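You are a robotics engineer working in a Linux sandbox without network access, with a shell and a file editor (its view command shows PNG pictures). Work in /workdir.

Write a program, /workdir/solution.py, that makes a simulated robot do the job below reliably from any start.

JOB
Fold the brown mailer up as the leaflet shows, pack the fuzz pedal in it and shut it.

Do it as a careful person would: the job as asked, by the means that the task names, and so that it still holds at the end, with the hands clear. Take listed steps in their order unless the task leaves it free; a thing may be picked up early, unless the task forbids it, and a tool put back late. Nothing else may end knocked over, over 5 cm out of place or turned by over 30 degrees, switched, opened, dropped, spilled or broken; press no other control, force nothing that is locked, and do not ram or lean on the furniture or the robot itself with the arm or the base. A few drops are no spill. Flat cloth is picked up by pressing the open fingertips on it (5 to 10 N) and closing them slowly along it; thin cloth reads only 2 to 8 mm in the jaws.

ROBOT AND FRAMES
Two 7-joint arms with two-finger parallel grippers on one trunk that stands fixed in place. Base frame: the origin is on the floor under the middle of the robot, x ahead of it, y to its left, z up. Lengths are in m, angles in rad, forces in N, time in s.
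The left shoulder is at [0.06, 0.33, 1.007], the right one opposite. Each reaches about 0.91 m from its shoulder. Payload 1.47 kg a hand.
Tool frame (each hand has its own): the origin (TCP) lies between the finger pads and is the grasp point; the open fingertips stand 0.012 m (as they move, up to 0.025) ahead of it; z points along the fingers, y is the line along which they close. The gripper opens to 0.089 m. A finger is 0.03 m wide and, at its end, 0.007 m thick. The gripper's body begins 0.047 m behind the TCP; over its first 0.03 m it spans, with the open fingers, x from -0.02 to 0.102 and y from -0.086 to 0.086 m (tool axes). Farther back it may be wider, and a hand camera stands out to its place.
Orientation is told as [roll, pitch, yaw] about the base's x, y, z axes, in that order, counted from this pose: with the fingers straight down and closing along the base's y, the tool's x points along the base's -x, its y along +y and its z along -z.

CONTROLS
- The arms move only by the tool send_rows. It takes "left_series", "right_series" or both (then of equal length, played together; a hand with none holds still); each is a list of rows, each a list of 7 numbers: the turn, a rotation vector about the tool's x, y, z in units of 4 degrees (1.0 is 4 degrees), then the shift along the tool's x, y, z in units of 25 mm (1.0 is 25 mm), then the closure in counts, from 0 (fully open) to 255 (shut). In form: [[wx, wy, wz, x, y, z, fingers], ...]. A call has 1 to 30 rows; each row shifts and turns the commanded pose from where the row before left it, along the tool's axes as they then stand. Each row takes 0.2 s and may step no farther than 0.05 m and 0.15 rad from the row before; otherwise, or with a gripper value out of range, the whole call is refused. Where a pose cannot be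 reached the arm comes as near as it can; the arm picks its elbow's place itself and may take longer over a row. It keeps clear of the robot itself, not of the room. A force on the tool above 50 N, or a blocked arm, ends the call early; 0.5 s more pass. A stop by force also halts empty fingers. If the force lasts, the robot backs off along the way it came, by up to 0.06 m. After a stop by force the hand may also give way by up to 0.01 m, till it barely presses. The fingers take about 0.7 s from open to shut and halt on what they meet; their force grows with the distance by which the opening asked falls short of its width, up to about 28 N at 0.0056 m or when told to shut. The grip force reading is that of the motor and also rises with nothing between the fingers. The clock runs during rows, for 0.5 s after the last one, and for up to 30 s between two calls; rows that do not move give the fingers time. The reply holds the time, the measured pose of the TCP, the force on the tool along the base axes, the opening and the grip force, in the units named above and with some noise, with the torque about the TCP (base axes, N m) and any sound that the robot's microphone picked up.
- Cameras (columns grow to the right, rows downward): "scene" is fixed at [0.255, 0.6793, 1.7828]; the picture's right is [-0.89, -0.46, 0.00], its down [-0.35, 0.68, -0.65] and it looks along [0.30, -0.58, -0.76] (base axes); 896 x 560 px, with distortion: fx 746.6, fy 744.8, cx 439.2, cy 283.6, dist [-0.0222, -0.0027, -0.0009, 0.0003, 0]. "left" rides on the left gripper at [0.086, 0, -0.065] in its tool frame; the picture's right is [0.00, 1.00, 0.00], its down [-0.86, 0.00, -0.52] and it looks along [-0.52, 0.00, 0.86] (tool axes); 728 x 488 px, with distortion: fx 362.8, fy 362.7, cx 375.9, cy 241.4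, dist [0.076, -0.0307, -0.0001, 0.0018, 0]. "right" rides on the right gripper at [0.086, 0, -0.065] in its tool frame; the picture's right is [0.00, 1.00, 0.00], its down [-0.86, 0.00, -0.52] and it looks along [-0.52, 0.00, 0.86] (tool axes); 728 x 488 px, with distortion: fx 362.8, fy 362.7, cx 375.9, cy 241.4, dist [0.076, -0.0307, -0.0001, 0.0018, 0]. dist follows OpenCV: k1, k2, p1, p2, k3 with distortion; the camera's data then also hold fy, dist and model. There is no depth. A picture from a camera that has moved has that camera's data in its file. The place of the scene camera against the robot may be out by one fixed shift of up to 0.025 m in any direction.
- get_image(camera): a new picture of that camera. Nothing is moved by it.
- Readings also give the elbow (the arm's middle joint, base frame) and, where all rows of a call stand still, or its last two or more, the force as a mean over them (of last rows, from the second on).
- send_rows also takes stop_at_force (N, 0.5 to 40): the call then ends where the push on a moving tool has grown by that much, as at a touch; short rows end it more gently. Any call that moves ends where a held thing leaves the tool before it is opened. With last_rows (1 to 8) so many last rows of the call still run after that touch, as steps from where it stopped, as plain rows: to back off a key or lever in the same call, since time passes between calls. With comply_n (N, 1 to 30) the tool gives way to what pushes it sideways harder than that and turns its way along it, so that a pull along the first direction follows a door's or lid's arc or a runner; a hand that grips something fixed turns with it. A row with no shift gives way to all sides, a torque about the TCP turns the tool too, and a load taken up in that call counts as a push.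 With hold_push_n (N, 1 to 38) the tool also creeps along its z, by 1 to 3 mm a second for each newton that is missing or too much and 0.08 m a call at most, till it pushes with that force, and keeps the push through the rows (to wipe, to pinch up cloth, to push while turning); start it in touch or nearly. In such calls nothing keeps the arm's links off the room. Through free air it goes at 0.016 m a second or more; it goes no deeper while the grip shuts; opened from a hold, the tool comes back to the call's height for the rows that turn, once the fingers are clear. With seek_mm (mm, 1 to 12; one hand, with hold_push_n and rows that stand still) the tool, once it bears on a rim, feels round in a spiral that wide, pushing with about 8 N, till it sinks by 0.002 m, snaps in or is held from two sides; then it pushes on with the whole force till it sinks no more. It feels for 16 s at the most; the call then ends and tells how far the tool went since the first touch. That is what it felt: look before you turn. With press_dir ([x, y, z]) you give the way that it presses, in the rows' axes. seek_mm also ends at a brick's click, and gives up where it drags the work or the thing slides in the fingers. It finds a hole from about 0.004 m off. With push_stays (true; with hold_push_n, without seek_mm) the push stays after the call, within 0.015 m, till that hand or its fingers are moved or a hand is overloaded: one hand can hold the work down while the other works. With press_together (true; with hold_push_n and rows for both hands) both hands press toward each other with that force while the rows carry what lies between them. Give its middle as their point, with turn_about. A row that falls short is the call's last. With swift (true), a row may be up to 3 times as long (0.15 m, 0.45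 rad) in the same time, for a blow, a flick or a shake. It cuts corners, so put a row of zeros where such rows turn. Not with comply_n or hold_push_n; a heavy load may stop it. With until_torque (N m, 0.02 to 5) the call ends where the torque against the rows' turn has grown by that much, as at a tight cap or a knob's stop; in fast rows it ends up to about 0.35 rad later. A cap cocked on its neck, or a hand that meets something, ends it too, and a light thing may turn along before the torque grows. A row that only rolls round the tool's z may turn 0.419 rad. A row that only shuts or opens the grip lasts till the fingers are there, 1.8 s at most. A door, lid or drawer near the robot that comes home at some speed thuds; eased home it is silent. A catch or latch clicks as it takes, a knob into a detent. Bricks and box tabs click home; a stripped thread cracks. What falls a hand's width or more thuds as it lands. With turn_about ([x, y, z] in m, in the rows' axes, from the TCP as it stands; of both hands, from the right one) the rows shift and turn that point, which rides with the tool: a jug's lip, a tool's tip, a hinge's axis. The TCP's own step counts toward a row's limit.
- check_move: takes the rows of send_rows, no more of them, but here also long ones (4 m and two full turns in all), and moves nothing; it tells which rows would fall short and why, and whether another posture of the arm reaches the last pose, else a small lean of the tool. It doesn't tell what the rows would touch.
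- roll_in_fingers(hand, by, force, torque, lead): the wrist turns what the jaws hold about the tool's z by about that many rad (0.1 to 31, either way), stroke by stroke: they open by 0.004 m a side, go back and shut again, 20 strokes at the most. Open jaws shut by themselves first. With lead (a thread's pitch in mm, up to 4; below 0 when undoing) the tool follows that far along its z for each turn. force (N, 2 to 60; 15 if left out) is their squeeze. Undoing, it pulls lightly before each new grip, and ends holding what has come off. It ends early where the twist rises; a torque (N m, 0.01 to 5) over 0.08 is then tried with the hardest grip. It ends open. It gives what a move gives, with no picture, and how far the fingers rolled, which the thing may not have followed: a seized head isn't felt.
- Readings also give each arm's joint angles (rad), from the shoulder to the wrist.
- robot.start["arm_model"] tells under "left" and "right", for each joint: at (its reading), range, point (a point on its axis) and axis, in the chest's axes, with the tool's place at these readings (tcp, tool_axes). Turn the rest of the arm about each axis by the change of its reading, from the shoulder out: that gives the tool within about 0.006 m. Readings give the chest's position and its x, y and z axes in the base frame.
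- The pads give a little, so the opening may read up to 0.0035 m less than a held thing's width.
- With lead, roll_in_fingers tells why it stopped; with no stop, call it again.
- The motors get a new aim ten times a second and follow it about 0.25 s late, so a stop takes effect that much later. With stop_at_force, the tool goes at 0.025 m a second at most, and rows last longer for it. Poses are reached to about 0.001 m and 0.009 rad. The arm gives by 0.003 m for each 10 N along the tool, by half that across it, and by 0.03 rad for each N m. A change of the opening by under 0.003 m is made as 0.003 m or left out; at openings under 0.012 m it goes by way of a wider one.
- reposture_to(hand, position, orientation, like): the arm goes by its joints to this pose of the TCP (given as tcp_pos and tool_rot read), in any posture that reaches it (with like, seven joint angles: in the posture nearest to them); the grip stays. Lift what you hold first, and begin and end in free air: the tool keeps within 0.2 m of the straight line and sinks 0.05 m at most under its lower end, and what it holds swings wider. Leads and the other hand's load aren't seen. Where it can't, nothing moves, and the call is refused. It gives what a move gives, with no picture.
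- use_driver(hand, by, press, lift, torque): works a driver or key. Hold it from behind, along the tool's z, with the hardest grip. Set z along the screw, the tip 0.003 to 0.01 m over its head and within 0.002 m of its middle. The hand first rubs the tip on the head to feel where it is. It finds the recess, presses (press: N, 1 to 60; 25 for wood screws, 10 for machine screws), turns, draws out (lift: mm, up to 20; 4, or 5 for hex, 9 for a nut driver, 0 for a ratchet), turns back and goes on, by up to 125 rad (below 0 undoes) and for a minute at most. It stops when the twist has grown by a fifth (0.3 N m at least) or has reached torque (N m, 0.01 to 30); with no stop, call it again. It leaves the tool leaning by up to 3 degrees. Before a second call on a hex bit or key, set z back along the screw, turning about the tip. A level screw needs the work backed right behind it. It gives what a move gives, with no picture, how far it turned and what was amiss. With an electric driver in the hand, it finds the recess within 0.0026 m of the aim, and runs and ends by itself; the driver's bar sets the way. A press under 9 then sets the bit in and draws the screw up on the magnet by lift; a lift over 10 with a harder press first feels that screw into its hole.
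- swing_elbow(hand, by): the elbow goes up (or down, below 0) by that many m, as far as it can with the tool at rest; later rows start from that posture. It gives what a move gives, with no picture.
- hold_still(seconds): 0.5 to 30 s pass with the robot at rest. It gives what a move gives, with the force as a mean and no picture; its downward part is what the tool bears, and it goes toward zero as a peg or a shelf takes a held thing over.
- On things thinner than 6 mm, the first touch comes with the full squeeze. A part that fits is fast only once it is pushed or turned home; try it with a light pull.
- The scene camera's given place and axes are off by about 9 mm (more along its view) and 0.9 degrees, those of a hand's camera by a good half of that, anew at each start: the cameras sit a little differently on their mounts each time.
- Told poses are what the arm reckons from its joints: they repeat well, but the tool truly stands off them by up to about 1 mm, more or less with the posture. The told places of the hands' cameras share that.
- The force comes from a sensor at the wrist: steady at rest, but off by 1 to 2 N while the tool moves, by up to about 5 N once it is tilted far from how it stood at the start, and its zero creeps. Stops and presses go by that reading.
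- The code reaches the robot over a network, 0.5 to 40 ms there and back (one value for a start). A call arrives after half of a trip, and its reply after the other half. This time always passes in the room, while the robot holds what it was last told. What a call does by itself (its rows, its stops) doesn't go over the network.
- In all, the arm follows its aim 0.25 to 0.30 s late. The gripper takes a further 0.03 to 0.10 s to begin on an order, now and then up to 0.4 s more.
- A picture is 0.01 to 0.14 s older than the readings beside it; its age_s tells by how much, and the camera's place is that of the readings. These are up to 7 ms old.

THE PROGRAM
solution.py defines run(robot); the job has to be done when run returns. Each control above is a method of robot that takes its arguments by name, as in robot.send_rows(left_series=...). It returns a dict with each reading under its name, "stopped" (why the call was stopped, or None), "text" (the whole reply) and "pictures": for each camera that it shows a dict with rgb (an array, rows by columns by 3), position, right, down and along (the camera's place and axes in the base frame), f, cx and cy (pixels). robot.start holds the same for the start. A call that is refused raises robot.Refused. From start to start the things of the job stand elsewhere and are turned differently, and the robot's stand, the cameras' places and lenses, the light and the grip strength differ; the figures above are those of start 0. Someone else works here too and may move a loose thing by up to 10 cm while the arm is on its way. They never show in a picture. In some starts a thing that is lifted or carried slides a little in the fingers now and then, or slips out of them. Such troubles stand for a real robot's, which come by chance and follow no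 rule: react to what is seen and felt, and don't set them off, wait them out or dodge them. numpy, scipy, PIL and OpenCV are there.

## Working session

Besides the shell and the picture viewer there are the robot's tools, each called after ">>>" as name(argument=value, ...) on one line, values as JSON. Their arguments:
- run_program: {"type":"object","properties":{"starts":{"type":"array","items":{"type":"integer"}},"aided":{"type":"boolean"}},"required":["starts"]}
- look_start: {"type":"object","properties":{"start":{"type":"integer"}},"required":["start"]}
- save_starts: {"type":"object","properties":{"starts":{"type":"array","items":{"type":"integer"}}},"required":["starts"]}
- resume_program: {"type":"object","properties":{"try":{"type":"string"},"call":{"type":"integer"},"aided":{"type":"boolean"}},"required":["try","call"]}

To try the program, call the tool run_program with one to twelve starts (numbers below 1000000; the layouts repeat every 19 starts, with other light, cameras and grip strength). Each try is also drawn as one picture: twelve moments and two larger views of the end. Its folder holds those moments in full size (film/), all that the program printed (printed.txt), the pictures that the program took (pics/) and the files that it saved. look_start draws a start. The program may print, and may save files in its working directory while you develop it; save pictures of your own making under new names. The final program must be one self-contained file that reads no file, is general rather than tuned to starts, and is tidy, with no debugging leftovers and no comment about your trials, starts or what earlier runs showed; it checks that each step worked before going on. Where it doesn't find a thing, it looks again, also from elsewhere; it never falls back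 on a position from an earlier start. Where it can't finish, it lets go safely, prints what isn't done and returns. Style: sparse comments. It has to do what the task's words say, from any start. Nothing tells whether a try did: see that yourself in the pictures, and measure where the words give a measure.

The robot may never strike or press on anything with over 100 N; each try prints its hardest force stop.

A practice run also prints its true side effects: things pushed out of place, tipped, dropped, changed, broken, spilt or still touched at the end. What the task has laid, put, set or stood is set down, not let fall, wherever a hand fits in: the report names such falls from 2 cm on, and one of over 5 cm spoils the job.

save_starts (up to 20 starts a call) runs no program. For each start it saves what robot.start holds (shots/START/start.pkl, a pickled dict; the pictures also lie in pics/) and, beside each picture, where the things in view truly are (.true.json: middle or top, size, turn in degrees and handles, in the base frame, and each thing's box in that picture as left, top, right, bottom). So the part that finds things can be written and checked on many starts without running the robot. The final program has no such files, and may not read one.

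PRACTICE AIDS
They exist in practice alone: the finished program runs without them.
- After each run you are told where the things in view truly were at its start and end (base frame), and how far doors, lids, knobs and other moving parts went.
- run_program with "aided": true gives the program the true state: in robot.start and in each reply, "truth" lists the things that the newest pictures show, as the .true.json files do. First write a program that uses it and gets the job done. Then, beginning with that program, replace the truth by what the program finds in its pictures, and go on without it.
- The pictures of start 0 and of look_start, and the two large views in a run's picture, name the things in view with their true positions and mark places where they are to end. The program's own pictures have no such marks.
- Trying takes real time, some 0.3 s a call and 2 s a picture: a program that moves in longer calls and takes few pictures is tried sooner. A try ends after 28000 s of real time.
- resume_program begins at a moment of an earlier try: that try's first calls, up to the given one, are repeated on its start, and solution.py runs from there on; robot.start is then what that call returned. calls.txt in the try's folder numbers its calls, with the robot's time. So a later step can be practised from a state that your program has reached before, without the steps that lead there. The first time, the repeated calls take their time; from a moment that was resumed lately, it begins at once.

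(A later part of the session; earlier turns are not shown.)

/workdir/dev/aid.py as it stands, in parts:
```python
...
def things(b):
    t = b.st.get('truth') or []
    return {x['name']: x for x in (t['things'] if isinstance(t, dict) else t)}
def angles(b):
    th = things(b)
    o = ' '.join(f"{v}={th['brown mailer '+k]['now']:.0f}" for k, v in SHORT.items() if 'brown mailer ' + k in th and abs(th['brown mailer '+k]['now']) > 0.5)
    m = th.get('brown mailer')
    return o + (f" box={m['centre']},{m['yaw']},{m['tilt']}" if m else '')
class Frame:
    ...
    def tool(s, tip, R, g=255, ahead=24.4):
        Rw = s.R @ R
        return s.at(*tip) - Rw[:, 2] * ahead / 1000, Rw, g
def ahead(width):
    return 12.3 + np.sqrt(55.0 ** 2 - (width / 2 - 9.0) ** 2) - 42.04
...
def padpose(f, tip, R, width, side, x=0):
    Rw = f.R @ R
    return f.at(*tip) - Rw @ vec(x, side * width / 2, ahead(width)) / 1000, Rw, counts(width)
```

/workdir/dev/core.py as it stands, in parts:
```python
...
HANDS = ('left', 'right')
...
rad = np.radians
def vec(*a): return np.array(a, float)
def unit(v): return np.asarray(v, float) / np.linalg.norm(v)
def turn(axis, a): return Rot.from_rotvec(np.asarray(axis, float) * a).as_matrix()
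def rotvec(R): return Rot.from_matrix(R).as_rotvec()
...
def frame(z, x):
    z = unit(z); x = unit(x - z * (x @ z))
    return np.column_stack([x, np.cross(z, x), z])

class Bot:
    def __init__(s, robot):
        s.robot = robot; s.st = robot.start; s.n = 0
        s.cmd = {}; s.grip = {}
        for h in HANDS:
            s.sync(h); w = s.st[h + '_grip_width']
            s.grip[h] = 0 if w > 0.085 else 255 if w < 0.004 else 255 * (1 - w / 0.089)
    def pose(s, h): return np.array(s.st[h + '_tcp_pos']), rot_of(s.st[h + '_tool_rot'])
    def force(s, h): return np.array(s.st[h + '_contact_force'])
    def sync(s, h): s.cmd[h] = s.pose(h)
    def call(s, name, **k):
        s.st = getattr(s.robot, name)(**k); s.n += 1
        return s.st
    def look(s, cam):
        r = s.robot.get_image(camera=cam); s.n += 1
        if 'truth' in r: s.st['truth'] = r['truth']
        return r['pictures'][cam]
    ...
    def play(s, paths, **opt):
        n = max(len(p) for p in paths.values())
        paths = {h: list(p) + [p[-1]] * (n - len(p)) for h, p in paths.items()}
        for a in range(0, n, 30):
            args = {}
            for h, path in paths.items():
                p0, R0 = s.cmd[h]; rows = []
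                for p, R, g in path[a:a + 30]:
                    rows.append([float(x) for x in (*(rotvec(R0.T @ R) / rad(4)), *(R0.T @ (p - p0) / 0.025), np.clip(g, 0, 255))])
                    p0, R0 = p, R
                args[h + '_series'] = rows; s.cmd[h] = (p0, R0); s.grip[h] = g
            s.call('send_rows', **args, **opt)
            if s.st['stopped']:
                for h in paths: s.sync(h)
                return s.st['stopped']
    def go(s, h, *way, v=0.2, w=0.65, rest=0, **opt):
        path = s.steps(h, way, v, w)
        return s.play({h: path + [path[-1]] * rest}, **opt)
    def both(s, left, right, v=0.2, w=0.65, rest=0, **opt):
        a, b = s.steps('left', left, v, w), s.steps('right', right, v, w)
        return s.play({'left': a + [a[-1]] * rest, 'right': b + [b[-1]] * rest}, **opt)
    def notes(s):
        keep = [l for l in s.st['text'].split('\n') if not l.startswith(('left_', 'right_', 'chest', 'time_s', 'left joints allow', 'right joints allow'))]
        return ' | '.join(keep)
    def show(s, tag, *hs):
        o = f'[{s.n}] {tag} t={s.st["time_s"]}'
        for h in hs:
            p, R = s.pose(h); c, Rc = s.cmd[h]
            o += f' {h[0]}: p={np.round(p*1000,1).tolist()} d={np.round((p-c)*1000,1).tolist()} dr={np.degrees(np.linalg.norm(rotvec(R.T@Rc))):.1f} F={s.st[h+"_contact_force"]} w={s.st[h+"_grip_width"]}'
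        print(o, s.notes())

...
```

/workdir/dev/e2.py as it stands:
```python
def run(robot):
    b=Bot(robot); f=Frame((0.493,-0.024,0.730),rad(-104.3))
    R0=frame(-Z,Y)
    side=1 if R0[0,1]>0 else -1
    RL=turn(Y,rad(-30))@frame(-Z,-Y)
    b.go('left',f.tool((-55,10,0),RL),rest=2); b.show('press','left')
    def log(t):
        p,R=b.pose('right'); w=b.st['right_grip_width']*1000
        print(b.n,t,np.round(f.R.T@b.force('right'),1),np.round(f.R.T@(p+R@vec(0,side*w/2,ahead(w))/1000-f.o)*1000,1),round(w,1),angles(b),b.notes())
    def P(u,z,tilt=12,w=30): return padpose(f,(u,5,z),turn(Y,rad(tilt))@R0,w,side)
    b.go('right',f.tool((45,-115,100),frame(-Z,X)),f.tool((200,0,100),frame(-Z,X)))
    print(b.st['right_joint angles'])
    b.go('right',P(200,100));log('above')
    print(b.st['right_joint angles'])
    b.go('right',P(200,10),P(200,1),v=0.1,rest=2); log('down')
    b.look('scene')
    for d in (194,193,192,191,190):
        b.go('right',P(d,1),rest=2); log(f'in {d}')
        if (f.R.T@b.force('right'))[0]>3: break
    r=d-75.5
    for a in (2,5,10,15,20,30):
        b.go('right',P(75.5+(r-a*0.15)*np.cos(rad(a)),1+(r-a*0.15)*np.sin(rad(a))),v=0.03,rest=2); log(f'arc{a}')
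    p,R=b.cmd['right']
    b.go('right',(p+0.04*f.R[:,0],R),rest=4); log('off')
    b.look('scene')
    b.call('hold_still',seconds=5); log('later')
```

>>> resume_program(try="005_start0", call=19, aided=true)

```text
start 0: the program ran to its end; ended at 54 s after 19 calls; force stops 0; side effects: pedal mailer is still touched; picture: runs/009_start0/film.png
truly, at the start (base frame, m): brown mailer middle [0.492, -0.023, 0.732], turned -104.0 degrees; fuzz pedal middle [0.633, -0.2, 0.745], turned -163.0 degrees; brown mailer inside top [0.496, -0.024, 0.733], turned -104.0 degrees; brown mailer left front ear middle [0.447, 0.083, 0.732], turned to -0.0 degrees (shut 90.0, open 0.0); brown mailer left outer wall middle [0.518, 0.077, 0.732], turned to -0.0 degrees (shut 90.0, open 0.0); brown mailer left wall top middle [0.525, 0.107, 0.732], turned to -0.0 degrees (shut 90.0, open 0.0); brown mailer left inner wall middle [0.533, 0.136, 0.732], turned to 0.0 degrees (shut 90.0, open 0.0); brown mailer front wall middle [0.423, -0.005, 0.732], turned to -0.0 degrees (shut 90.0, open 0.0); brown mailer left back ear middle [0.583, 0.048, 0.732], turned to 0.0 degrees (shut 90.0, open 0.0); black piano key middle [0.447, 0.286, 0.744], turned -88.0 degrees; brown mailer back wall middle [0.562, -0.041, 0.732], turned to -0.1 degrees (shut 90.0, open 0.0); brown mailer right inner wall middle [0.452, -0.182, 0.732], turned to 0.0 degrees (shut 90.0, open 0.0); brown mailer right wall top middle [0.459, -0.153, 0.732], turned to -0.0 degrees (shut 90.0, open 0.0); brown mailer right front ear middle [0.402, -0.094, 0.732], turned to -0.0 degrees (shut 90.0, open 0.0); brown mailer left lid wing middle [0.65, 0.024, 0.732], turned to -0.0 degrees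 (shut 90.0, open 0.0); brown mailer right outer wall middle [0.467, -0.123, 0.732], turned to -0.0 degrees (shut 90.0, open 0.0)
truly, at the end (base frame, m): brown mailer middle [0.493, -0.024, 0.731], turned -104.0 degrees; fuzz pedal middle [0.633, -0.2, 0.745], turned -163.0 degrees; brown mailer inside top [0.497, -0.025, 0.733], turned -104.0 degrees; brown mailer left outer wall middle [0.519, 0.077, 0.731], turned to 0.0 degrees (shut 90.0, open 0.0); brown mailer left back ear middle [0.583, 0.047, 0.731], turned to 0.0 degrees (shut 90.0, open 0.0); brown mailer left wall top middle [0.526, 0.106, 0.732], turned to -0.0 degrees (shut 90.0, open 0.0); brown mailer left front ear middle [0.448, 0.082, 0.732], turned to 0.0 degrees (shut 90.0, open 0.0); brown mailer right front ear middle [0.403, -0.095, 0.732], turned to -0.0 degrees (shut 90.0, open 0.0); brown mailer back wall middle [0.562, -0.041, 0.731], turned to 0.0 degrees (shut 90.0, open 0.0); brown mailer right inner wall middle [0.452, -0.183, 0.732], turned to 0.1 degrees (shut 90.0, open 0.0); brown mailer right wall top middle [0.46, -0.154, 0.732], turned to -0.1 degrees (shut 90.0, open 0.0); brown mailer left inner wall middle [0.534, 0.136, 0.732], turned to -0.0 degrees (shut 90.0, open 0.0); brown mailer right outer wall middle [0.467, -0.124, 0.732], turned to 0.0 degrees (shut 90.0, open 0.0); brown mailer front wall middle [0.424, -0.006, 0.732], turned to 0.0 degrees (shut 90.0, open 0.0); brown mailer lid middle [0.63, -0.059, 0.732], turned to -0.0 degrees (shut 90.0, open 0.0); brown mailer right back ear middle [0.538, -0.129, 0.732], turned to -0.0 degrees (shut 90.0, open 0.0)
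truly, parts that move: brown mailer left front ear turns from 90 (shut) to 0 (open) degrees: -0 at the start, -0 to -0 on the way, 0 at the end; brown mailer left outer wall turns from 90 (shut) to 0 (open) degrees: -0 at the start, -0 to -0 on the way, 0 at the end; brown mailer left wall top turns from 90 (shut) to 0 (open) degrees: -0 at the start, -0 to -0 on the way, -0 at the end; brown mailer left inner wall turns from 90 (shut) to 0 (open) degrees: 0 at the start, 0 to 0 on the way, -0 at the end; brown mailer front wall turns from 90 (shut) to 0 (open) degrees: -0 at the start, -0 to -0 on the way, 0 at the end; brown mailer left back ear turns from 90 (shut) to 0 (open) degrees: 0 at the start, 0 to 0 on the way, 0 at the end; brown mailer back wall turns from 90 (shut) to 0 (open) degrees: -0.1 at the start, -0.1 to 0 on the way, 0 at the end; brown mailer right inner wall turns from 90 (shut) to 0 (open) degrees: 0 at the start, 0 to 0.1 on the way, 0.1 at the end
[1] press t=28.1 l: p=[520.3, 38.1, 755.4] d=[1.0, -0.5, 4.3] dr=0.5 F=[-0.9, 1.7, 14.3] w=0.0 
[2.323, -2.016, -1.103, 2.33, -1.609, 2.203, -3.067]
3 above [-0.2 -0.   0. ] [152.2 -37.1 100.8] 2.0  box=[0.493, -0.024, 0.731],-104.0,0 right hand out of reach, approached as far as the arm can: row 1 (row 1: joint 2, 7 at its end (1 is at the shoulder); short by 0.001 m and 0.122 rad)
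[2.325, -2.014, -1.105, 2.332, -1.609, 2.201, -3.063]
4 down [0.1 0.1 0. ] [153.  -72.4   3.4] 30.0  box=[0.493, -0.024, 0.731],-104.0,0 
6 in 194 [ 0.7 -0.6  2.2] [154.3 -64.5   2.7] 30.0  box=[0.493, -0.024, 0.731],-104.0,0 
7 in 193 [ 0.7 -0.1  2.2] [154.2 -64.5   2.6] 30.0  box=[0.493, -0.024, 0.731],-104.0,0 
8 in 192 [ 0.2 -1.   2.1] [154.  -63.7   2.7] 30.0  box=[0.493, -0.024, 0.731],-104.0,0 
9 in 191 [ 1.2 -0.8  2.5] [153.8 -63.    2.5] 30.0  box=[0.493, -0.024, 0.731],-104.0,0 
10 in 190 [-1.2 -0.9  2.3] [154.5 -60.9   2.3] 30.0  box=[0.493, -0.024, 0.731],-104.0,0 
11 arc2 [ 0.2  0.1 -0.3] [155.6 -58.8   4.8] 30.0  box=[0.493, -0.024, 0.731],-104.0,0 
12 arc5 [ 0.1 -0.1 -0.5] [154.6 -57.8  10.5] 30.0  box=[0.493, -0.024, 0.731],-104.0,0 
13 arc10 [ 0.1  0.  -0.1] [153.  -58.2  15.8] 30.0  box=[0.493, -0.024, 0.731],-104.0,0 right hand out of reach, approached as far as the arm can: row 2 (row 2: joint 7 at its end (1 is at the shoulder); short by 0.006 m and 0.017 rad)
14 arc15 [ 0.   0.  -0.2] [154.2 -54.2  20.7] 30.0  box=[0.493, -0.024, 0.731],-104.0,0 right hand out of reach, approached as far as the arm can: row 2 (row 2: joint 7 at its end (1 is at the shoulder); short by 0.004 m and 0.017 rad)
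15 arc20 [-0.1  0.2 -0.2] [155.9 -48.5  28.3] 30.0  box=[0.493, -0.024, 0.731],-104.0,0 
16 arc30 [ 0.   0.2 -0.1] [154.6 -46.4  32.5] 30.0  box=[0.493, -0.024, 0.731],-104.0,0 right hand out of reach, approached as far as the arm can: row 2 (row 2: joint 7 at its end (1 is at the shoulder); short by 0.006 m and 0.017 rad)
17 off [ 0.1  0.1 -0.1] [152.3 -85.6  40.1] 30.0  box=[0.493, -0.024, 0.731],-104.0,0 
19 later [0.1 0.2 0.1] [152.3 -85.6  40.2] 30.0  box=[0.493, -0.024, 0.731],-104.0,0
```

```bash
cd /workdir; cat > dev/kin.py <<'EOF'

def rodrigues(k, a):
    K = np.array([[0, -k[2], k[1]], [k[2], 0, -k[0]], [-k[1], k[0], 0]])
    return np.eye(3) + np.sin(a) * K + (1 - np.cos(a)) * K @ K

class Arm:
    def __init__(s, model, chest):
        s.at = np.array(model['at']); s.range = np.array(model['range'])
        s.point = np.array(model['point']) + chest; s.axis = np.array([unit(a) for a in model['axis']])
        s.tcp = np.array(model['tcp']) + chest; s.R = Rot.from_matrix(np.array(model['tool_axes']).T).as_matrix()
    def fk(s, q):
        R, t, P, A = np.eye(3), np.zeros(3), [], []
        for a, p, d in zip(s.axis, s.point, q - s.at):
            P.append(R @ p + t); A.append(R @ a)
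            Ri = rodrigues(a, d); t = t + R @ (p - Ri @ p); R = R @ Ri
        return R @ s.tcp + t, R @ s.R, np.array(P), np.array(A)
    def ik(s, p, R, q, n=30, lift=0.0):
        q = np.array(q, float)
        for i in range(n):
            p0, R0, P, A = s.fk(q)
            e = np.r_[p - p0, 0.3 * rotvec(R @ R0.T)]
            J = np.vstack([np.cross(A, p0 - P).T, 0.3 * A.T])
            Ji = J.T @ np.linalg.inv(J @ J.T + 1e-4 * np.eye(6))
            dq = Ji @ e
            if lift and i < n - 8:
                up = np.r_[np.cross(A[:3], P[3] - P[:3])[:, 2], np.zeros(4)]
                dq += lift * (up - Ji @ (J @ up))
            elif np.abs(e).max() < 1e-5: break
            q += dq * min(1, 0.3 / (np.abs(dq).max() + 1e-9))
            q[:6] = np.clip(q[:6], s.range[:6, 0], s.range[:6, 1])
        return q, np.abs(e).max()
EOF
python3 - <<'EOF'
s=open('/workdir/dev/core.py').read()
s=s.replace("""            if s.st['stopped']:
                for h in paths: s.sync(h)
                return s.st['stopped']""","""            if s.st['stopped'] or 'short by' in s.st['text']:
                for h in paths: s.sync(h)
                return s.st['stopped'] or 'short'""")
s=s.replace("""    def notes(s):""","""    def round_way(s, h, goal):
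        p0, R0 = s.cmd[h]; p, R = goal[:2]; best = None
        d = Rot.from_matrix(R @ R0.T).as_quat()
        twist = (2 * np.arctan2(d[2], d[3]) + np.pi) % (2 * np.pi) - np.pi
        for a in (twist, twist - np.sign(twist) * 2 * np.pi):
            n = int(abs(a) / 0.4) + 2; rv = rotvec(R0.T @ turn(Z, -a) @ R)
            way = [(p0 + (p - p0) * t, turn(Z, a * t) @ R0 @ turn(rv, t), *goal[2:]) for t in np.arange(1, n + 1) / n]
            q = s.st[h + '_joint angles']
            for w in way: q = s.arm[h].ik(w[0], w[1], q, 8)[0]
            if best is None or abs(q[6]) < best[0]: best = abs(q[6]), way
        return best[1]
    def notes(s):""")
s=s.replace("""        s.cmd = {}; s.grip = {}""","""        s.cmd = {}; s.grip = {}
        m = s.st.get('arm_model') or pickle.load(open('/workdir/shots/0/start.pkl', 'rb'))['arm_model']
        s.arm = {h: Arm(m[h], np.array(s.st['chest position'])) for h in HANDS}""")
open('/workdir/dev/core.py','w').write(s)
s=open('/workdir/dev/e2.py').read()
s=s.replace("""    b.go('right',f.tool((45,-115,100),frame(-Z,X)),f.tool((200,0,100),frame(-Z,X)))
    print(b.st['right_joint angles'])
    b.go('right',P(200,100));log('above')""","""    b.go('right',f.tool((45,-115,100),frame(-Z,X)),f.tool((200,0,150),frame(-Z,X)))
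    b.go('right',*b.round_way('right',P(200,150)));log('above')""")
s=s.replace("""    b.go('left',f.tool((-55,10,0),RL),rest=2); b.show('press','left')""","""    b.both([f.tool((-55,10,60),RL)],b.round_way('right',(vec(0.45,-0.3,0.9),f.R@R0)))
    b.go('left',f.tool((-55,10,10),RL)); b.go('left',f.tool((-55,10,-2),RL),v=0.02,rest=2); b.show('press','left')
    m=things(b)['brown mailer']; f=Frame((*m['centre'][:2],0.73),rad(-104.3))""").replace("""    b.go('right',f.tool((45,-115,100),frame(-Z,X)),f.tool((200,0,150),frame(-Z,X)))\n""","")
open('/workdir/dev/e2.py','w').write(s)
EOF
cat dev/core.py dev/kin.py dev/aid.py dev/e2.py > solution.py; for g in egl osmesa; do MUJOCO_GL=$g timeout 60 python3 -c "
import mujoco; print(mujoco.__version__)
m=mujoco.MjModel.from_xml_string('<mujoco><worldbody><geom size=\"1\"/></worldbody></mujoco>'); r=mujoco.Renderer(m); print('$g ok')" 2>&1 | tail -2; done
```

```text
                         ^^^^^^^^^^^^^^^^^^^^^^^^^^^^^^
AttributeError: 'NoneType' object has no attribute 'eglQueryString'
                                        ^^^^^^^^^^^^^^^^
AttributeError: 'NoneType' object has no attribute 'glGetError'
```

>>> resume_program(try="004_start0", call=1, aided=true)

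```text
start 0: the program ran to its end; ended at 37 s after 19 calls; force stops 0; side effects: pedal mailer is still touched; picture: runs/010_start0/film.png
truly, at the start (base frame, m): brown mailer middle [0.492, -0.023, 0.732], turned -104.0 degrees; fuzz pedal middle [0.633, -0.2, 0.745], turned -163.0 degrees; brown mailer inside top [0.496, -0.024, 0.733], turned -104.0 degrees; brown mailer left front ear middle [0.447, 0.083, 0.732], turned to -0.0 degrees (shut 90.0, open 0.0); brown mailer left outer wall middle [0.518, 0.077, 0.732], turned to -0.0 degrees (shut 90.0, open 0.0); brown mailer left wall top middle [0.525, 0.107, 0.732], turned to -0.0 degrees (shut 90.0, open 0.0); brown mailer left inner wall middle [0.533, 0.136, 0.732], turned to 0.0 degrees (shut 90.0, open 0.0); brown mailer front wall middle [0.423, -0.005, 0.732], turned to -0.0 degrees (shut 90.0, open 0.0); brown mailer left back ear middle [0.583, 0.048, 0.732], turned to 0.0 degrees (shut 90.0, open 0.0); black piano key middle [0.447, 0.286, 0.744], turned -88.0 degrees; brown mailer back wall middle [0.562, -0.041, 0.732], turned to -0.1 degrees (shut 90.0, open 0.0); brown mailer right inner wall middle [0.452, -0.182, 0.732], turned to 0.0 degrees (shut 90.0, open 0.0); brown mailer right wall top middle [0.459, -0.153, 0.732], turned to -0.0 degrees (shut 90.0, open 0.0); brown mailer right front ear middle [0.402, -0.094, 0.732], turned to -0.0 degrees (shut 90.0, open 0.0); brown mailer left lid wing middle [0.65, 0.024, 0.732], turned to -0.0 degrees (shut 90.0, open 0.0); brown mailer right outer wall middle [0.467, -0.123, 0.732], turned to -0.0 degrees (shut 90.0, open 0.0)
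truly, at the end (base frame, m): brown mailer middle [0.493, -0.024, 0.731], turned -105.0 degrees; fuzz pedal middle [0.633, -0.2, 0.745], turned -163.0 degrees; brown mailer inside top [0.497, -0.025, 0.733], turned -105.0 degrees; brown mailer left outer wall middle [0.519, 0.076, 0.732], turned to 0.1 degrees (shut 90.0, open 0.0); brown mailer left back ear middle [0.584, 0.047, 0.732], turned to 0.1 degrees (shut 90.0, open 0.0); brown mailer left wall top middle [0.527, 0.106, 0.732], turned to -0.0 degrees (shut 90.0, open 0.0); brown mailer left front ear middle [0.449, 0.082, 0.732], turned to 0.1 degrees (shut 90.0, open 0.0); brown mailer right inner wall middle [0.452, -0.183, 0.733], turned to -1.6 degrees (shut 90.0, open 0.0); brown mailer back wall middle [0.563, -0.042, 0.731], turned to 0.0 degrees (shut 90.0, open 0.0); brown mailer left inner wall middle [0.535, 0.135, 0.732], turned to -0.0 degrees (shut 90.0, open 0.0); brown mailer right wall top middle [0.459, -0.154, 0.732], turned to 2.9 degrees (shut 90.0, open 0.0); brown mailer front wall middle [0.424, -0.006, 0.732], turned to 0.0 degrees (shut 90.0, open 0.0); brown mailer right outer wall middle [0.467, -0.124, 0.732], turned to 0.0 degrees (shut 90.0, open 0.0); brown mailer left lid wing middle [0.651, 0.022, 0.732], turned to 0.0 degrees (shut 90.0, open 0.0); brown mailer lid middle [0.63, -0.059, 0.732], turned to -0.0 degrees (shut 90.0, open 0.0); brown mailer right back ear middle [0.538, -0.13, 0.732], turned to 0.0 degrees (shut 90.0, open 0.0)
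truly, parts that move: brown mailer left front ear turns from 90 (shut) to 0 (open) degrees: -0 at the start, -0 to 0.1 on the way, 0.1 at the end; brown mailer left outer wall turns from 90 (shut) to 0 (open) degrees: -0 at the start, -0 to 0.1 on the way, 0.1 at the end; brown mailer left wall top turns from 90 (shut) to 0 (open) degrees: -0 at the start, -0 to -0 on the way, -0 at the end; brown mailer left inner wall turns from 90 (shut) to 0 (open) degrees: 0 at the start, 0 to 0 on the way, -0 at the end; brown mailer front wall turns from 90 (shut) to 0 (open) degrees: -0 at the start, -0 to -0 on the way, 0 at the end; brown mailer left back ear turns from 90 (shut) to 0 (open) degrees: 0 at the start, 0 to 0.1 on the way, 0.1 at the end; brown mailer back wall turns from 90 (shut) to 0 (open) degrees: -0.1 at the start, -0.1 to 0 on the way, 0 at the end; brown mailer right inner wall turns from 90 (shut) to 0 (open) degrees: 0 at the start, -1.6 to 14.6 on the way, -1.6 at the end
[3] press t=12.5 l: p=[520.4, 37.0, 755.8] d=[1.1, -1.6, 6.7] dr=0.6 F=[-2.6, 2.5, 10.2] w=0.0 
4 above [ 0.1 -0.1 -0.4] [199.7   4.8 150. ] 29.6  box=[0.493, -0.024, 0.731],-104.0,0 
[0.677, -0.209, -0.447, 2.461, 0.131, 0.775, 0.396]
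5 down [ 0.  -0.9  2.9] [199.9   4.9   1.1] 29.6  box=[0.493, -0.024, 0.731],-104.0,0 
7 in 194 [ 2.6 -1.   3.7] [195.4   5.3   1. ] 30.0  box=[0.493, -0.024, 0.731],-104.0,0 
8 in 193 [ 2.5 -0.7  3.9] [193.5   5.4   1.1] 30.0  box=[0.493, -0.024, 0.731],-104.0,0 
9 in 192 [2.9 0.  3.6] [192.9   5.5   1.1] 30.0  box=[0.493, -0.024, 0.731],-104.0,0 
10 in 191 [4.2 0.  4.2] [192.9   5.6   1.1] 30.4  box=[0.493, -0.024, 0.731],-104.0,0 
11 arc2 [ 3.1  0.5 -0.5] [192.8   4.7   3. ] 30.4 rO=1 box=[0.493, -0.024, 0.731],-105.0,0 
12 arc5 [ 4.5  0.1 -0.2] [192.    5.    8.9] 30.4 rO=1 rT=3 rI=3 box=[0.493, -0.024, 0.731],-105.0,0 
13 arc10 [ 4.3 -0.   0.2] [190.3   4.9  19. ] 30.4 rO=3 rT=6 rI=6 box=[0.493, -0.024, 0.731],-105.0,0 
14 arc15 [ 4.5 -0.2  0.7] [187.2   4.9  28.5] 30.4 rO=4 rT=10 rI=9 box=[0.493, -0.024, 0.731],-105.0,0 
15 arc20 [ 4.8 -0.5  0.8] [183.2   5.   37.5] 30.4 rO=6 rT=13 rI=12 box=[0.493, -0.024, 0.731],-105.0,0 
16 arc30 [ 2.7 -0.2  0.3] [173.1   5.1  55.7] 30.0 rO=12 rT=19 rI=15 box=[0.493, -0.024, 0.731],-105.0,0 
17 off [-0.   0.2 -0.5] [211.3   4.5  56.4] 29.6 rT=3 rI=-2 box=[0.493, -0.024, 0.731],-105.0,0 
19 later [-0.1  0.2 -0.5] [211.3   4.5  56.4] 29.6 rT=3 rI=-2 box=[0.493, -0.024, 0.731],-105.0,0
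```

```bash
cd /workdir; cat > dev/e2.py <<'EOF'
def run(robot):
    b=Bot(robot); f=Frame((0.493,-0.024,0.730),rad(-104.6))
    R0=frame(-Z,Y)
    side=1 if R0[0,1]>0 else -1
    def log(t):
        print(b.n,t,np.round(f.R.T@b.force('right'),1),angles(b),b.notes())
    def P(u,z,tilt=12,w=30): return padpose(f,(u,5,z),turn(Y,rad(tilt))@R0,w,side)
    for u,z,t in [(160,70,20),(145,80,28),(130,85,35),(115,88,40),(100,88,45)]:
        b.go('right',P(u,z,t),v=0.04,rest=2); log(f'{u}')
    b.look('scene')
    b.go('right',P(200,100,45),rest=3); log('off')
    b.call('hold_still',seconds=3); log('later')
    R=turn(Y,rad(55))@R0
    b.go('right',f.tool((210,0,22),R),rest=3)
    for a in (60,80,100,120):
        T=lambda a: f.tool((75.5+40*np.cos(rad(a))+4*np.sin(rad(a)),0,max(22,1.5+40*np.sin(rad(a))-4*np.cos(rad(a)))),R)
        b.go('right',*[T(x) for x in range(30,a+1,10)],v=0.08,rest=3); log(f'push {a}')
        b.go('right',*[T(x) for x in range(a,29,-10)],f.tool((190,0,22),R),v=0.1,rest=3); log('off')
    for i in range(3):
        b.call('hold_still',seconds=5); log('later')
    b.look('scene')
EOF
cat dev/core.py dev/kin.py dev/aid.py dev/e2.py > solution.py
```

```text
(no output)
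```

>>> resume_program(try="010_start0", call=16, aided=true)

```text
start 0: the program ran to its end; ended at 86 s after 21 calls; force stops 0; side effects: pedal mailer is still touched; picture: runs/011_start0/film.png
truly, at the start (base frame, m): brown mailer middle [0.492, -0.023, 0.732], turned -104.0 degrees; fuzz pedal middle [0.633, -0.2, 0.745], turned -163.0 degrees; brown mailer inside top [0.496, -0.024, 0.733], turned -104.0 degrees; brown mailer left front ear middle [0.447, 0.083, 0.732], turned to -0.0 degrees (shut 90.0, open 0.0); brown mailer left outer wall middle [0.518, 0.077, 0.732], turned to -0.0 degrees (shut 90.0, open 0.0); brown mailer left wall top middle [0.525, 0.107, 0.732], turned to -0.0 degrees (shut 90.0, open 0.0); brown mailer left inner wall middle [0.533, 0.136, 0.732], turned to 0.0 degrees (shut 90.0, open 0.0); brown mailer front wall middle [0.423, -0.005, 0.732], turned to -0.0 degrees (shut 90.0, open 0.0); brown mailer left back ear middle [0.583, 0.048, 0.732], turned to 0.0 degrees (shut 90.0, open 0.0); black piano key middle [0.447, 0.286, 0.744], turned -88.0 degrees; brown mailer back wall middle [0.562, -0.041, 0.732], turned to -0.1 degrees (shut 90.0, open 0.0); brown mailer right inner wall middle [0.452, -0.182, 0.732], turned to 0.0 degrees (shut 90.0, open 0.0); brown mailer right wall top middle [0.459, -0.153, 0.732], turned to -0.0 degrees (shut 90.0, open 0.0); brown mailer right front ear middle [0.402, -0.094, 0.732], turned to -0.0 degrees (shut 90.0, open 0.0); brown mailer left lid wing middle [0.65, 0.024, 0.732], turned to -0.0 degrees (shut 90.0, open 0.0); brown mailer right outer wall middle [0.467, -0.123, 0.732], turned to -0.0 degrees (shut 90.0, open 0.0)
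truly, at the end (base frame, m): brown mailer middle [0.493, -0.024, 0.731], turned -105.0 degrees; fuzz pedal middle [0.633, -0.2, 0.745], turned -163.0 degrees; brown mailer inside top [0.497, -0.025, 0.733], turned -105.0 degrees; brown mailer left outer wall middle [0.52, 0.076, 0.732], turned to 0.0 degrees (shut 90.0, open 0.0); brown mailer right inner wall middle [0.452, -0.183, 0.734], turned to -1.2 degrees (shut 90.0, open 0.0); brown mailer left back ear middle [0.584, 0.046, 0.732], turned to 0.0 degrees (shut 90.0, open 0.0); brown mailer left wall top middle [0.527, 0.106, 0.732], turned to -0.0 degrees (shut 90.0, open 0.0); brown mailer right wall top middle [0.46, -0.154, 0.732], turned to 5.7 degrees (shut 90.0, open 0.0); brown mailer left front ear middle [0.449, 0.082, 0.732], turned to 0.0 degrees (shut 90.0, open 0.0); brown mailer back wall middle [0.563, -0.042, 0.731], turned to 0.0 degrees (shut 90.0, open 0.0); brown mailer left inner wall middle [0.535, 0.135, 0.732], turned to -0.0 degrees (shut 90.0, open 0.0); brown mailer front wall middle [0.425, -0.006, 0.732], turned to 0.0 degrees (shut 90.0, open 0.0); brown mailer right outer wall middle [0.467, -0.124, 0.732], turned to -0.0 degrees (shut 90.0, open 0.0); brown mailer left lid wing middle [0.651, 0.022, 0.732], turned to 0.0 degrees (shut 90.0, open 0.0); brown mailer right front ear middle [0.403, -0.095, 0.732], turned to -0.0 degrees (shut 90.0, open 0.0); brown mailer right back ear middle [0.538, -0.13, 0.732], turned to -0.0 degrees (shut 90.0, open 0.0)
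truly, parts that move: brown mailer left front ear turns from 90 (shut) to 0 (open) degrees: -0 at the start, -0 to -0 on the way, 0 at the end; brown mailer left outer wall turns from 90 (shut) to 0 (open) degrees: -0 at the start, -0 to -0 on the way, 0 at the end; brown mailer left wall top turns from 90 (shut) to 0 (open) degrees: -0 at the start, -0 to -0 on the way, -0 at the end; brown mailer left inner wall turns from 90 (shut) to 0 (open) degrees: 0 at the start, 0 to 0 on the way, -0 at the end; brown mailer front wall turns from 90 (shut) to 0 (open) degrees: -0 at the start, -0 to -0 on the way, 0 at the end; brown mailer left back ear turns from 90 (shut) to 0 (open) degrees: 0 at the start, 0 to 0 on the way, 0 at the end; brown mailer back wall turns from 90 (shut) to 0 (open) degrees: -0.1 at the start, -0.1 to 0 on the way, 0 at the end; brown mailer right inner wall turns from 90 (shut) to 0 (open) degrees: 0 at the start, -1.3 to 12.3 on the way, -1.2 at the end
1 160 [ 0.1 -0.1 -0.5] rT=6 rI=-1 box=[0.493, -0.024, 0.731],-105.0,0 
2 145 [ 0.4  0.  -0.9] rT=6 rI=-1 box=[0.493, -0.024, 0.731],-105.0,0 
3 130 [ 0.6 -0.2 -0.7] rT=6 rI=-1 box=[0.493, -0.024, 0.731],-105.0,0 
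4 115 [ 0.6 -0.4 -1. ] rT=6 rI=-1 box=[0.493, -0.024, 0.731],-105.0,0 
5 100 [ 0.6 -0.  -1.1] rT=6 rI=-1 box=[0.493, -0.024, 0.731],-105.0,0 
7 off [ 0.4 -0.4 -1.2] rT=6 rI=-1 box=[0.493, -0.024, 0.731],-105.0,0 
8 later [ 0.3 -0.4 -1.2] rT=6 rI=-1 box=[0.493, -0.024, 0.731],-105.0,0 
10 push 60 [ 0.7 -0.3 -1.2] rT=6 rI=-1 box=[0.493, -0.024, 0.731],-105.0,0 
11 off [ 0.5 -0.3 -1.4] rT=6 rI=-1 box=[0.493, -0.024, 0.731],-105.0,0 
12 push 80 [ 0.7 -0.2 -1.4] rT=6 rI=-1 box=[0.493, -0.024, 0.731],-105.0,0 
13 off [ 0.5 -0.5 -1.3] rT=6 rI=-1 box=[0.493, -0.024, 0.731],-105.0,0 
14 push 100 [ 0.6 -0.3 -1.3] rT=6 rI=-1 box=[0.493, -0.024, 0.731],-105.0,0 
15 off [ 0.4 -0.4 -1.5] rT=6 rI=-1 box=[0.493, -0.024, 0.731],-105.0,0 
16 push 120 [ 0.6 -0.3 -1.3] rT=6 rI=-1 box=[0.493, -0.024, 0.731],-105.0,0 
17 off [ 0.7 -0.2 -1.4] rT=6 rI=-1 box=[0.493, -0.024, 0.731],-105.0,0 
18 later [ 0.6 -0.3 -1.5] rT=6 rI=-1 box=[0.493, -0.024, 0.731],-105.0,0 
19 later [ 0.7 -0.2 -1.5] rT=6 rI=-1 box=[0.493, -0.024, 0.731],-105.0,0 
20 later [ 0.8 -0.2 -1.6] rT=6 rI=-1 box=[0.493, -0.024, 0.731],-105.0,0
```

```bash
cd /workdir; cat >> dev/aid.py <<'EOF'
def true_frame(b):
    th = things(b); pts, loc = [], []
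    known = {'left inner wall': ('pivot', -137.2, 0), 'right inner wall': ('pivot', 137.2, 0), 'left wall top': ('pivot', -131, 0), 'right wall top': ('pivot', 131, 0),
             'left outer wall': ('pivot', -75.5, 0), 'right outer wall': ('pivot', 75.5, 0), 'front wall': ('pivot', 0, -44), 'back wall': ('pivot', 0, 44)}
    m = th['brown mailer']; pts.append(m['centre'][:2]); loc.append((0, 0))
    for k, (key, u, v) in known.items():
        t = th.get('brown mailer ' + k)
        side = k.split()[0]
        if t is None: continue
        if abs(u) > 100 and (abs(th.get(f'brown mailer {side} outer wall', {'now': 9})['now']) > 3): continue
        pts.append(t[key][:2]); loc.append((u / 1000, v / 1000))
    pts, loc = np.array(pts), np.array(loc); a, c = pts - pts.mean(0), loc - loc.mean(0)
    yaw = np.arctan2((c[:, 0] * a[:, 1] - c[:, 1] * a[:, 0]).sum(), (a * c).sum()) if len(pts) > 3 else rad(m['yaw'])
    o = pts.mean(0) - turn(Z, yaw)[:2, :2] @ loc.mean(0)
    return Frame((*o, 0.73), yaw)
EOF
cat > dev/e2.py <<'EOF'
def run(robot):
    b=Bot(robot); b.look('scene'); f=true_frame(b)
    R0=frame(-Z,X)
    side=1 if R0[1,1]<0 else -1
    RL=turn(Y,rad(-30))@frame(-Z,Y)
    def log(t):
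        p,R=b.pose('right'); w=b.st['right_grip_width']*1000
        print(b.n,t,np.round(f.R.T@b.force('right'),1),np.round(f.R.T@(p+R@vec(0,side*w/2,ahead(w))/1000-f.o)*1000,1),angles(b),b.notes())
    def P(v,z,tilt=12,w=50): return padpose(f,(30,v,z),turn(X,rad(tilt))@R0,w,side)
    b.both(b.round_way('left',f.tool((15,20,80),RL)),b.round_way('right',(vec(0.42,-0.25,0.9),f.R@R0)))
    b.go('left',f.tool((15,20,10),RL)); b.go('left',f.tool((15,20,-3),RL),v=0.02,rest=2); b.show('press','left')
    b.look('scene')
    for tilt,z0,over,sp in [(5,0,2.5,0.06),(5,0,5,0.06),(12,0.7,2.5,0.06),(12,0.7,5,0.06),(5,0,5,0.02),(25,1.5,4,0.06)]:
        f=true_frame(b); r=55.5-over
        b.go('right',P(-106,30,tilt),P(-106,4,tilt),v=0.15)
        b.go('right',P(-106,z0,tilt),P(-44-r,z0,tilt),v=0.03,rest=2); log(f'tilt {tilt} over {over} sp {sp}')
        b.go('right',*[P(-44-r*np.cos(rad(a)),z0+r*np.sin(rad(a)),tilt) for a in (10,20,30)],v=sp); log('  up')
        b.call('hold_still',seconds=2); log('  later')
        b.go('right',P(-115,30,tilt),rest=2); log('  off')
EOF
cat dev/core.py dev/kin.py dev/aid.py dev/e2.py > solution.py
```

```text
(no output)
```

>>> resume_program(try="004_start0", call=1, aided=true)

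```text
start 0: the program ran to its end; ended at 63 s after 36 calls; force stops 0; side effects: pedal mailer is still touched; picture: runs/012_start0/film.png
truly, at the start (base frame, m): brown mailer middle [0.492, -0.023, 0.732], turned -104.0 degrees; fuzz pedal middle [0.633, -0.2, 0.745], turned -163.0 degrees; brown mailer inside top [0.496, -0.024, 0.733], turned -104.0 degrees; brown mailer left front ear middle [0.447, 0.083, 0.732], turned to -0.0 degrees (shut 90.0, open 0.0); brown mailer left outer wall middle [0.518, 0.077, 0.732], turned to -0.0 degrees (shut 90.0, open 0.0); brown mailer left wall top middle [0.525, 0.107, 0.732], turned to -0.0 degrees (shut 90.0, open 0.0); brown mailer left inner wall middle [0.533, 0.136, 0.732], turned to 0.0 degrees (shut 90.0, open 0.0); brown mailer front wall middle [0.423, -0.005, 0.732], turned to -0.0 degrees (shut 90.0, open 0.0); brown mailer left back ear middle [0.583, 0.048, 0.732], turned to 0.0 degrees (shut 90.0, open 0.0); black piano key middle [0.447, 0.286, 0.744], turned -88.0 degrees; brown mailer back wall middle [0.562, -0.041, 0.732], turned to -0.1 degrees (shut 90.0, open 0.0); brown mailer right inner wall middle [0.452, -0.182, 0.732], turned to 0.0 degrees (shut 90.0, open 0.0); brown mailer right wall top middle [0.459, -0.153, 0.732], turned to -0.0 degrees (shut 90.0, open 0.0); brown mailer right front ear middle [0.402, -0.094, 0.732], turned to -0.0 degrees (shut 90.0, open 0.0); brown mailer left lid wing middle [0.65, 0.024, 0.732], turned to -0.0 degrees (shut 90.0, open 0.0); brown mailer right outer wall middle [0.467, -0.123, 0.732], turned to -0.0 degrees (shut 90.0, open 0.0)
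truly, at the end (base frame, m): brown mailer middle [0.494, -0.024, 0.731], turned -104.0 degrees; fuzz pedal middle [0.633, -0.2, 0.745], turned -163.0 degrees; brown mailer inside top [0.497, -0.025, 0.733], turned -104.0 degrees; brown mailer back wall middle [0.563, -0.042, 0.731], turned to 0.0 degrees (shut 90.0, open 0.0); brown mailer front wall middle [0.425, -0.006, 0.731], turned to -0.0 degrees (shut 90.0, open 0.0); brown mailer right front ear middle [0.403, -0.095, 0.732], turned to 0.0 degrees (shut 90.0, open 0.0); brown mailer right back ear middle [0.539, -0.13, 0.732], turned to 0.0 degrees (shut 90.0, open 0.0); brown mailer right outer wall middle [0.468, -0.124, 0.731], turned to 0.0 degrees (shut 90.0, open 0.0); brown mailer left back ear middle [0.584, 0.047, 0.732], turned to 0.0 degrees (shut 90.0, open 0.0); brown mailer left outer wall middle [0.519, 0.076, 0.732], turned to 0.0 degrees (shut 90.0, open 0.0); brown mailer lid middle [0.631, -0.059, 0.732], turned to -0.0 degrees (shut 90.0, open 0.0); brown mailer right wall top middle [0.46, -0.154, 0.732], turned to -0.0 degrees (shut 90.0, open 0.0); brown mailer left front ear middle [0.449, 0.082, 0.732], turned to 0.0 degrees (shut 90.0, open 0.0); brown mailer left wall top middle [0.527, 0.106, 0.732], turned to -0.0 degrees (shut 90.0, open 0.0); brown mailer right lid wing middle [0.609, -0.14, 0.731], turned to -0.0 degrees (shut 90.0, open 0.0); brown mailer left lid wing middle [0.651, 0.022, 0.732], turned to -0.0 degrees (shut 90.0, open 0.0)
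truly, parts that move: brown mailer left front ear turns from 90 (shut) to 0 (open) degrees: -0 at the start, -0 to -0 on the way, 0 at the end; brown mailer left outer wall turns from 90 (shut) to 0 (open) degrees: -0 at the start, -0 to 0.1 on the way, 0 at the end; brown mailer left wall top turns from 90 (shut) to 0 (open) degrees: -0 at the start, -0 to -0 on the way, -0 at the end; brown mailer left inner wall turns from 90 (shut) to 0 (open) degrees: 0 at the start, 0 to 0 on the way, 0 at the end; brown mailer front wall turns from 90 (shut) to 0 (open) degrees: -0 at the start, -0 to -0 on the way, -0 at the end; brown mailer left back ear turns from 90 (shut) to 0 (open) degrees: 0 at the start, 0 to 0 on the way, 0 at the end; brown mailer back wall turns from 90 (shut) to 0 (open) degrees: -0.1 at the start, -0.1 to 0 on the way, 0 at the end; brown mailer right inner wall turns from 90 (shut) to 0 (open) degrees: 0 at the start, 0 to 0 on the way, 0 at the end
[5] press t=15.3 l: p=[512.9, -33.5, 754.9] d=[2.0, -2.6, 6.8] dr=0.5 F=[-1.6, 1.6, 8.9] w=0.0 
8 tilt 5 over 2.5 sp 0.06 [ 0.2 -0.7  1.8] [ 29.2 -97.5   2.6]  box=[0.493, -0.024, 0.731],-104.0,0 
9   up [-0.1  0.3 -0.1] [ 29.2 -89.9  28.4]  box=[0.493, -0.024, 0.731],-104.0,0 
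10   later [0.  0.3 0. ] [ 29.2 -90.   28.1]  box=[0.493, -0.024, 0.731],-104.0,0 
11   off [-0.2  0.3 -0.4] [  29.7 -114.8   32.3]  box=[0.493, -0.024, 0.731],-104.0,0 
13 tilt 5 over 5 sp 0.06 [ 0.4 -0.9  3.5] [ 28.8 -94.6   3.3]  box=[0.493, -0.024, 0.731],-104.0,0 
14   up [ 0.1  0.2 -0.2] [ 29.2 -87.5  27.4]  box=[0.493, -0.024, 0.731],-104.0,0 
15   later [ 0.   0.3 -0.2] [ 29.3 -87.6  27.4]  box=[0.493, -0.024, 0.731],-104.0,0 
16   off [ 0.1  0.4 -0.1] [  29.5 -114.8   32.1]  box=[0.493, -0.024, 0.731],-104.0,0 
18 tilt 12 over 2.5 sp 0.06 [-0.9 -0.8  2.2] [ 28.8 -96.3   3.3]  box=[0.493, -0.024, 0.731],-104.0,0 
19   up [ 0.   0.3 -0.3] [ 29.8 -90.   29.3]  box=[0.493, -0.024, 0.731],-104.0,0 
20   later [ 0.2  0.1 -0.6] [ 29.8 -90.   29.3]  box=[0.493, -0.024, 0.731],-104.0,0 
21   off [-0.1  0.4 -0.2] [  30.  -114.8   32.3]  box=[0.493, -0.024, 0.731],-104.0,0 
23 tilt 12 over 5 sp 0.06 [-0.8 -0.6  2.1] [ 28.8 -95.    3.5]  box=[0.493, -0.024, 0.731],-104.0,0 
24   up [ 0.1  0.3 -0.6] [ 29.7 -87.6  27.8]  box=[0.493, -0.024, 0.731],-104.0,0 
25   later [ 0.2  0.3 -0.4] [ 29.5 -87.6  27.8]  box=[0.493, -0.024, 0.731],-104.0,0 
26   off [-0.   0.4 -0.2] [  29.3 -115.    32.2]  box=[0.493, -0.024, 0.731],-104.0,0 
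28 tilt 5 over 5 sp 0.02 [ 0.4 -1.2  2.4] [ 29.  -94.5   3.2]  box=[0.493, -0.024, 0.731],-104.0,0 
29   up [ 0.1 -0.3 -0.3] [ 29.3 -87.6  27.1]  box=[0.493, -0.024, 0.731],-104.0,0 
30   later [ 0.2 -0.1 -0.2] [ 29.3 -87.6  27.2]  box=[0.493, -0.024, 0.731],-104.0,0 
31   off [ 0.1  0.5 -0.4] [  29.9 -114.5   32.3]  box=[0.493, -0.024, 0.731],-104.0,0 
33 tilt 25 over 4 sp 0.06 [0.3 0.3 0.4] [ 29.1 -95.6   4.2]  box=[0.494, -0.024, 0.731],-104.0,0 
34   up [ 0.1  0.2 -0.4] [ 30.  -88.6  29. ]  box=[0.494, -0.024, 0.731],-104.0,0 
35   later [ 0.2  0.4 -0.3] [ 30.  -88.4  28.9]  box=[0.494, -0.024, 0.731],-104.0,0 
36   off [ 0.2  0.3 -0.5] [  29.4 -114.2   32.2]  box=[0.494, -0.024, 0.731],-104.0,0
```

```bash
cd /workdir; python3 - <<'EOF'
s=open('dev/e2.py').read()
s=s.replace("""    b.both(b.round_way('left',f.tool((15,20,80),RL)),b.round_way('right',(vec(0.42,-0.25,0.9),f.R@R0)))
    b.go('left',f.tool((15,20,10),RL)); b.go('left',f.tool((15,20,-3),RL),v=0.02,rest=2); b.show('press','left')
""","""    b.go('left',f.tool((15,20,-3),RL),v=0.02,rest=2); b.show('press','left')
""")
s=s.replace("""        b.go('right',P(-106,z0,tilt),P(-44-r,z0,tilt),v=0.03,rest=2); log""","""        b.go('right',P(-103,z0,tilt),v=0.03,rest=2); log('down')
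        b.go('right',P(-44-r,z0,tilt),v=0.01,rest=1); log""")
s=s.replace("        b.call('hold_still',seconds=2); log('  later')\n","")
s=s.replace("[(5,0,2.5,0.06),(5,0,5,0.06),(12,0.7,2.5,0.06),(12,0.7,5,0.06),(5,0,5,0.02),(25,1.5,4,0.06)]","[(5,0,2.5,0.06),(5,0,5,0.06),(12,0.7,2.5,0.06),(12,0.7,5,0.06),(25,1.5,4,0.06)]")
open('dev/e2.py','w').write(s)
EOF
cat dev/core.py dev/kin.py dev/aid.py dev/e2.py > solution.py
```

```text
(no output)
```

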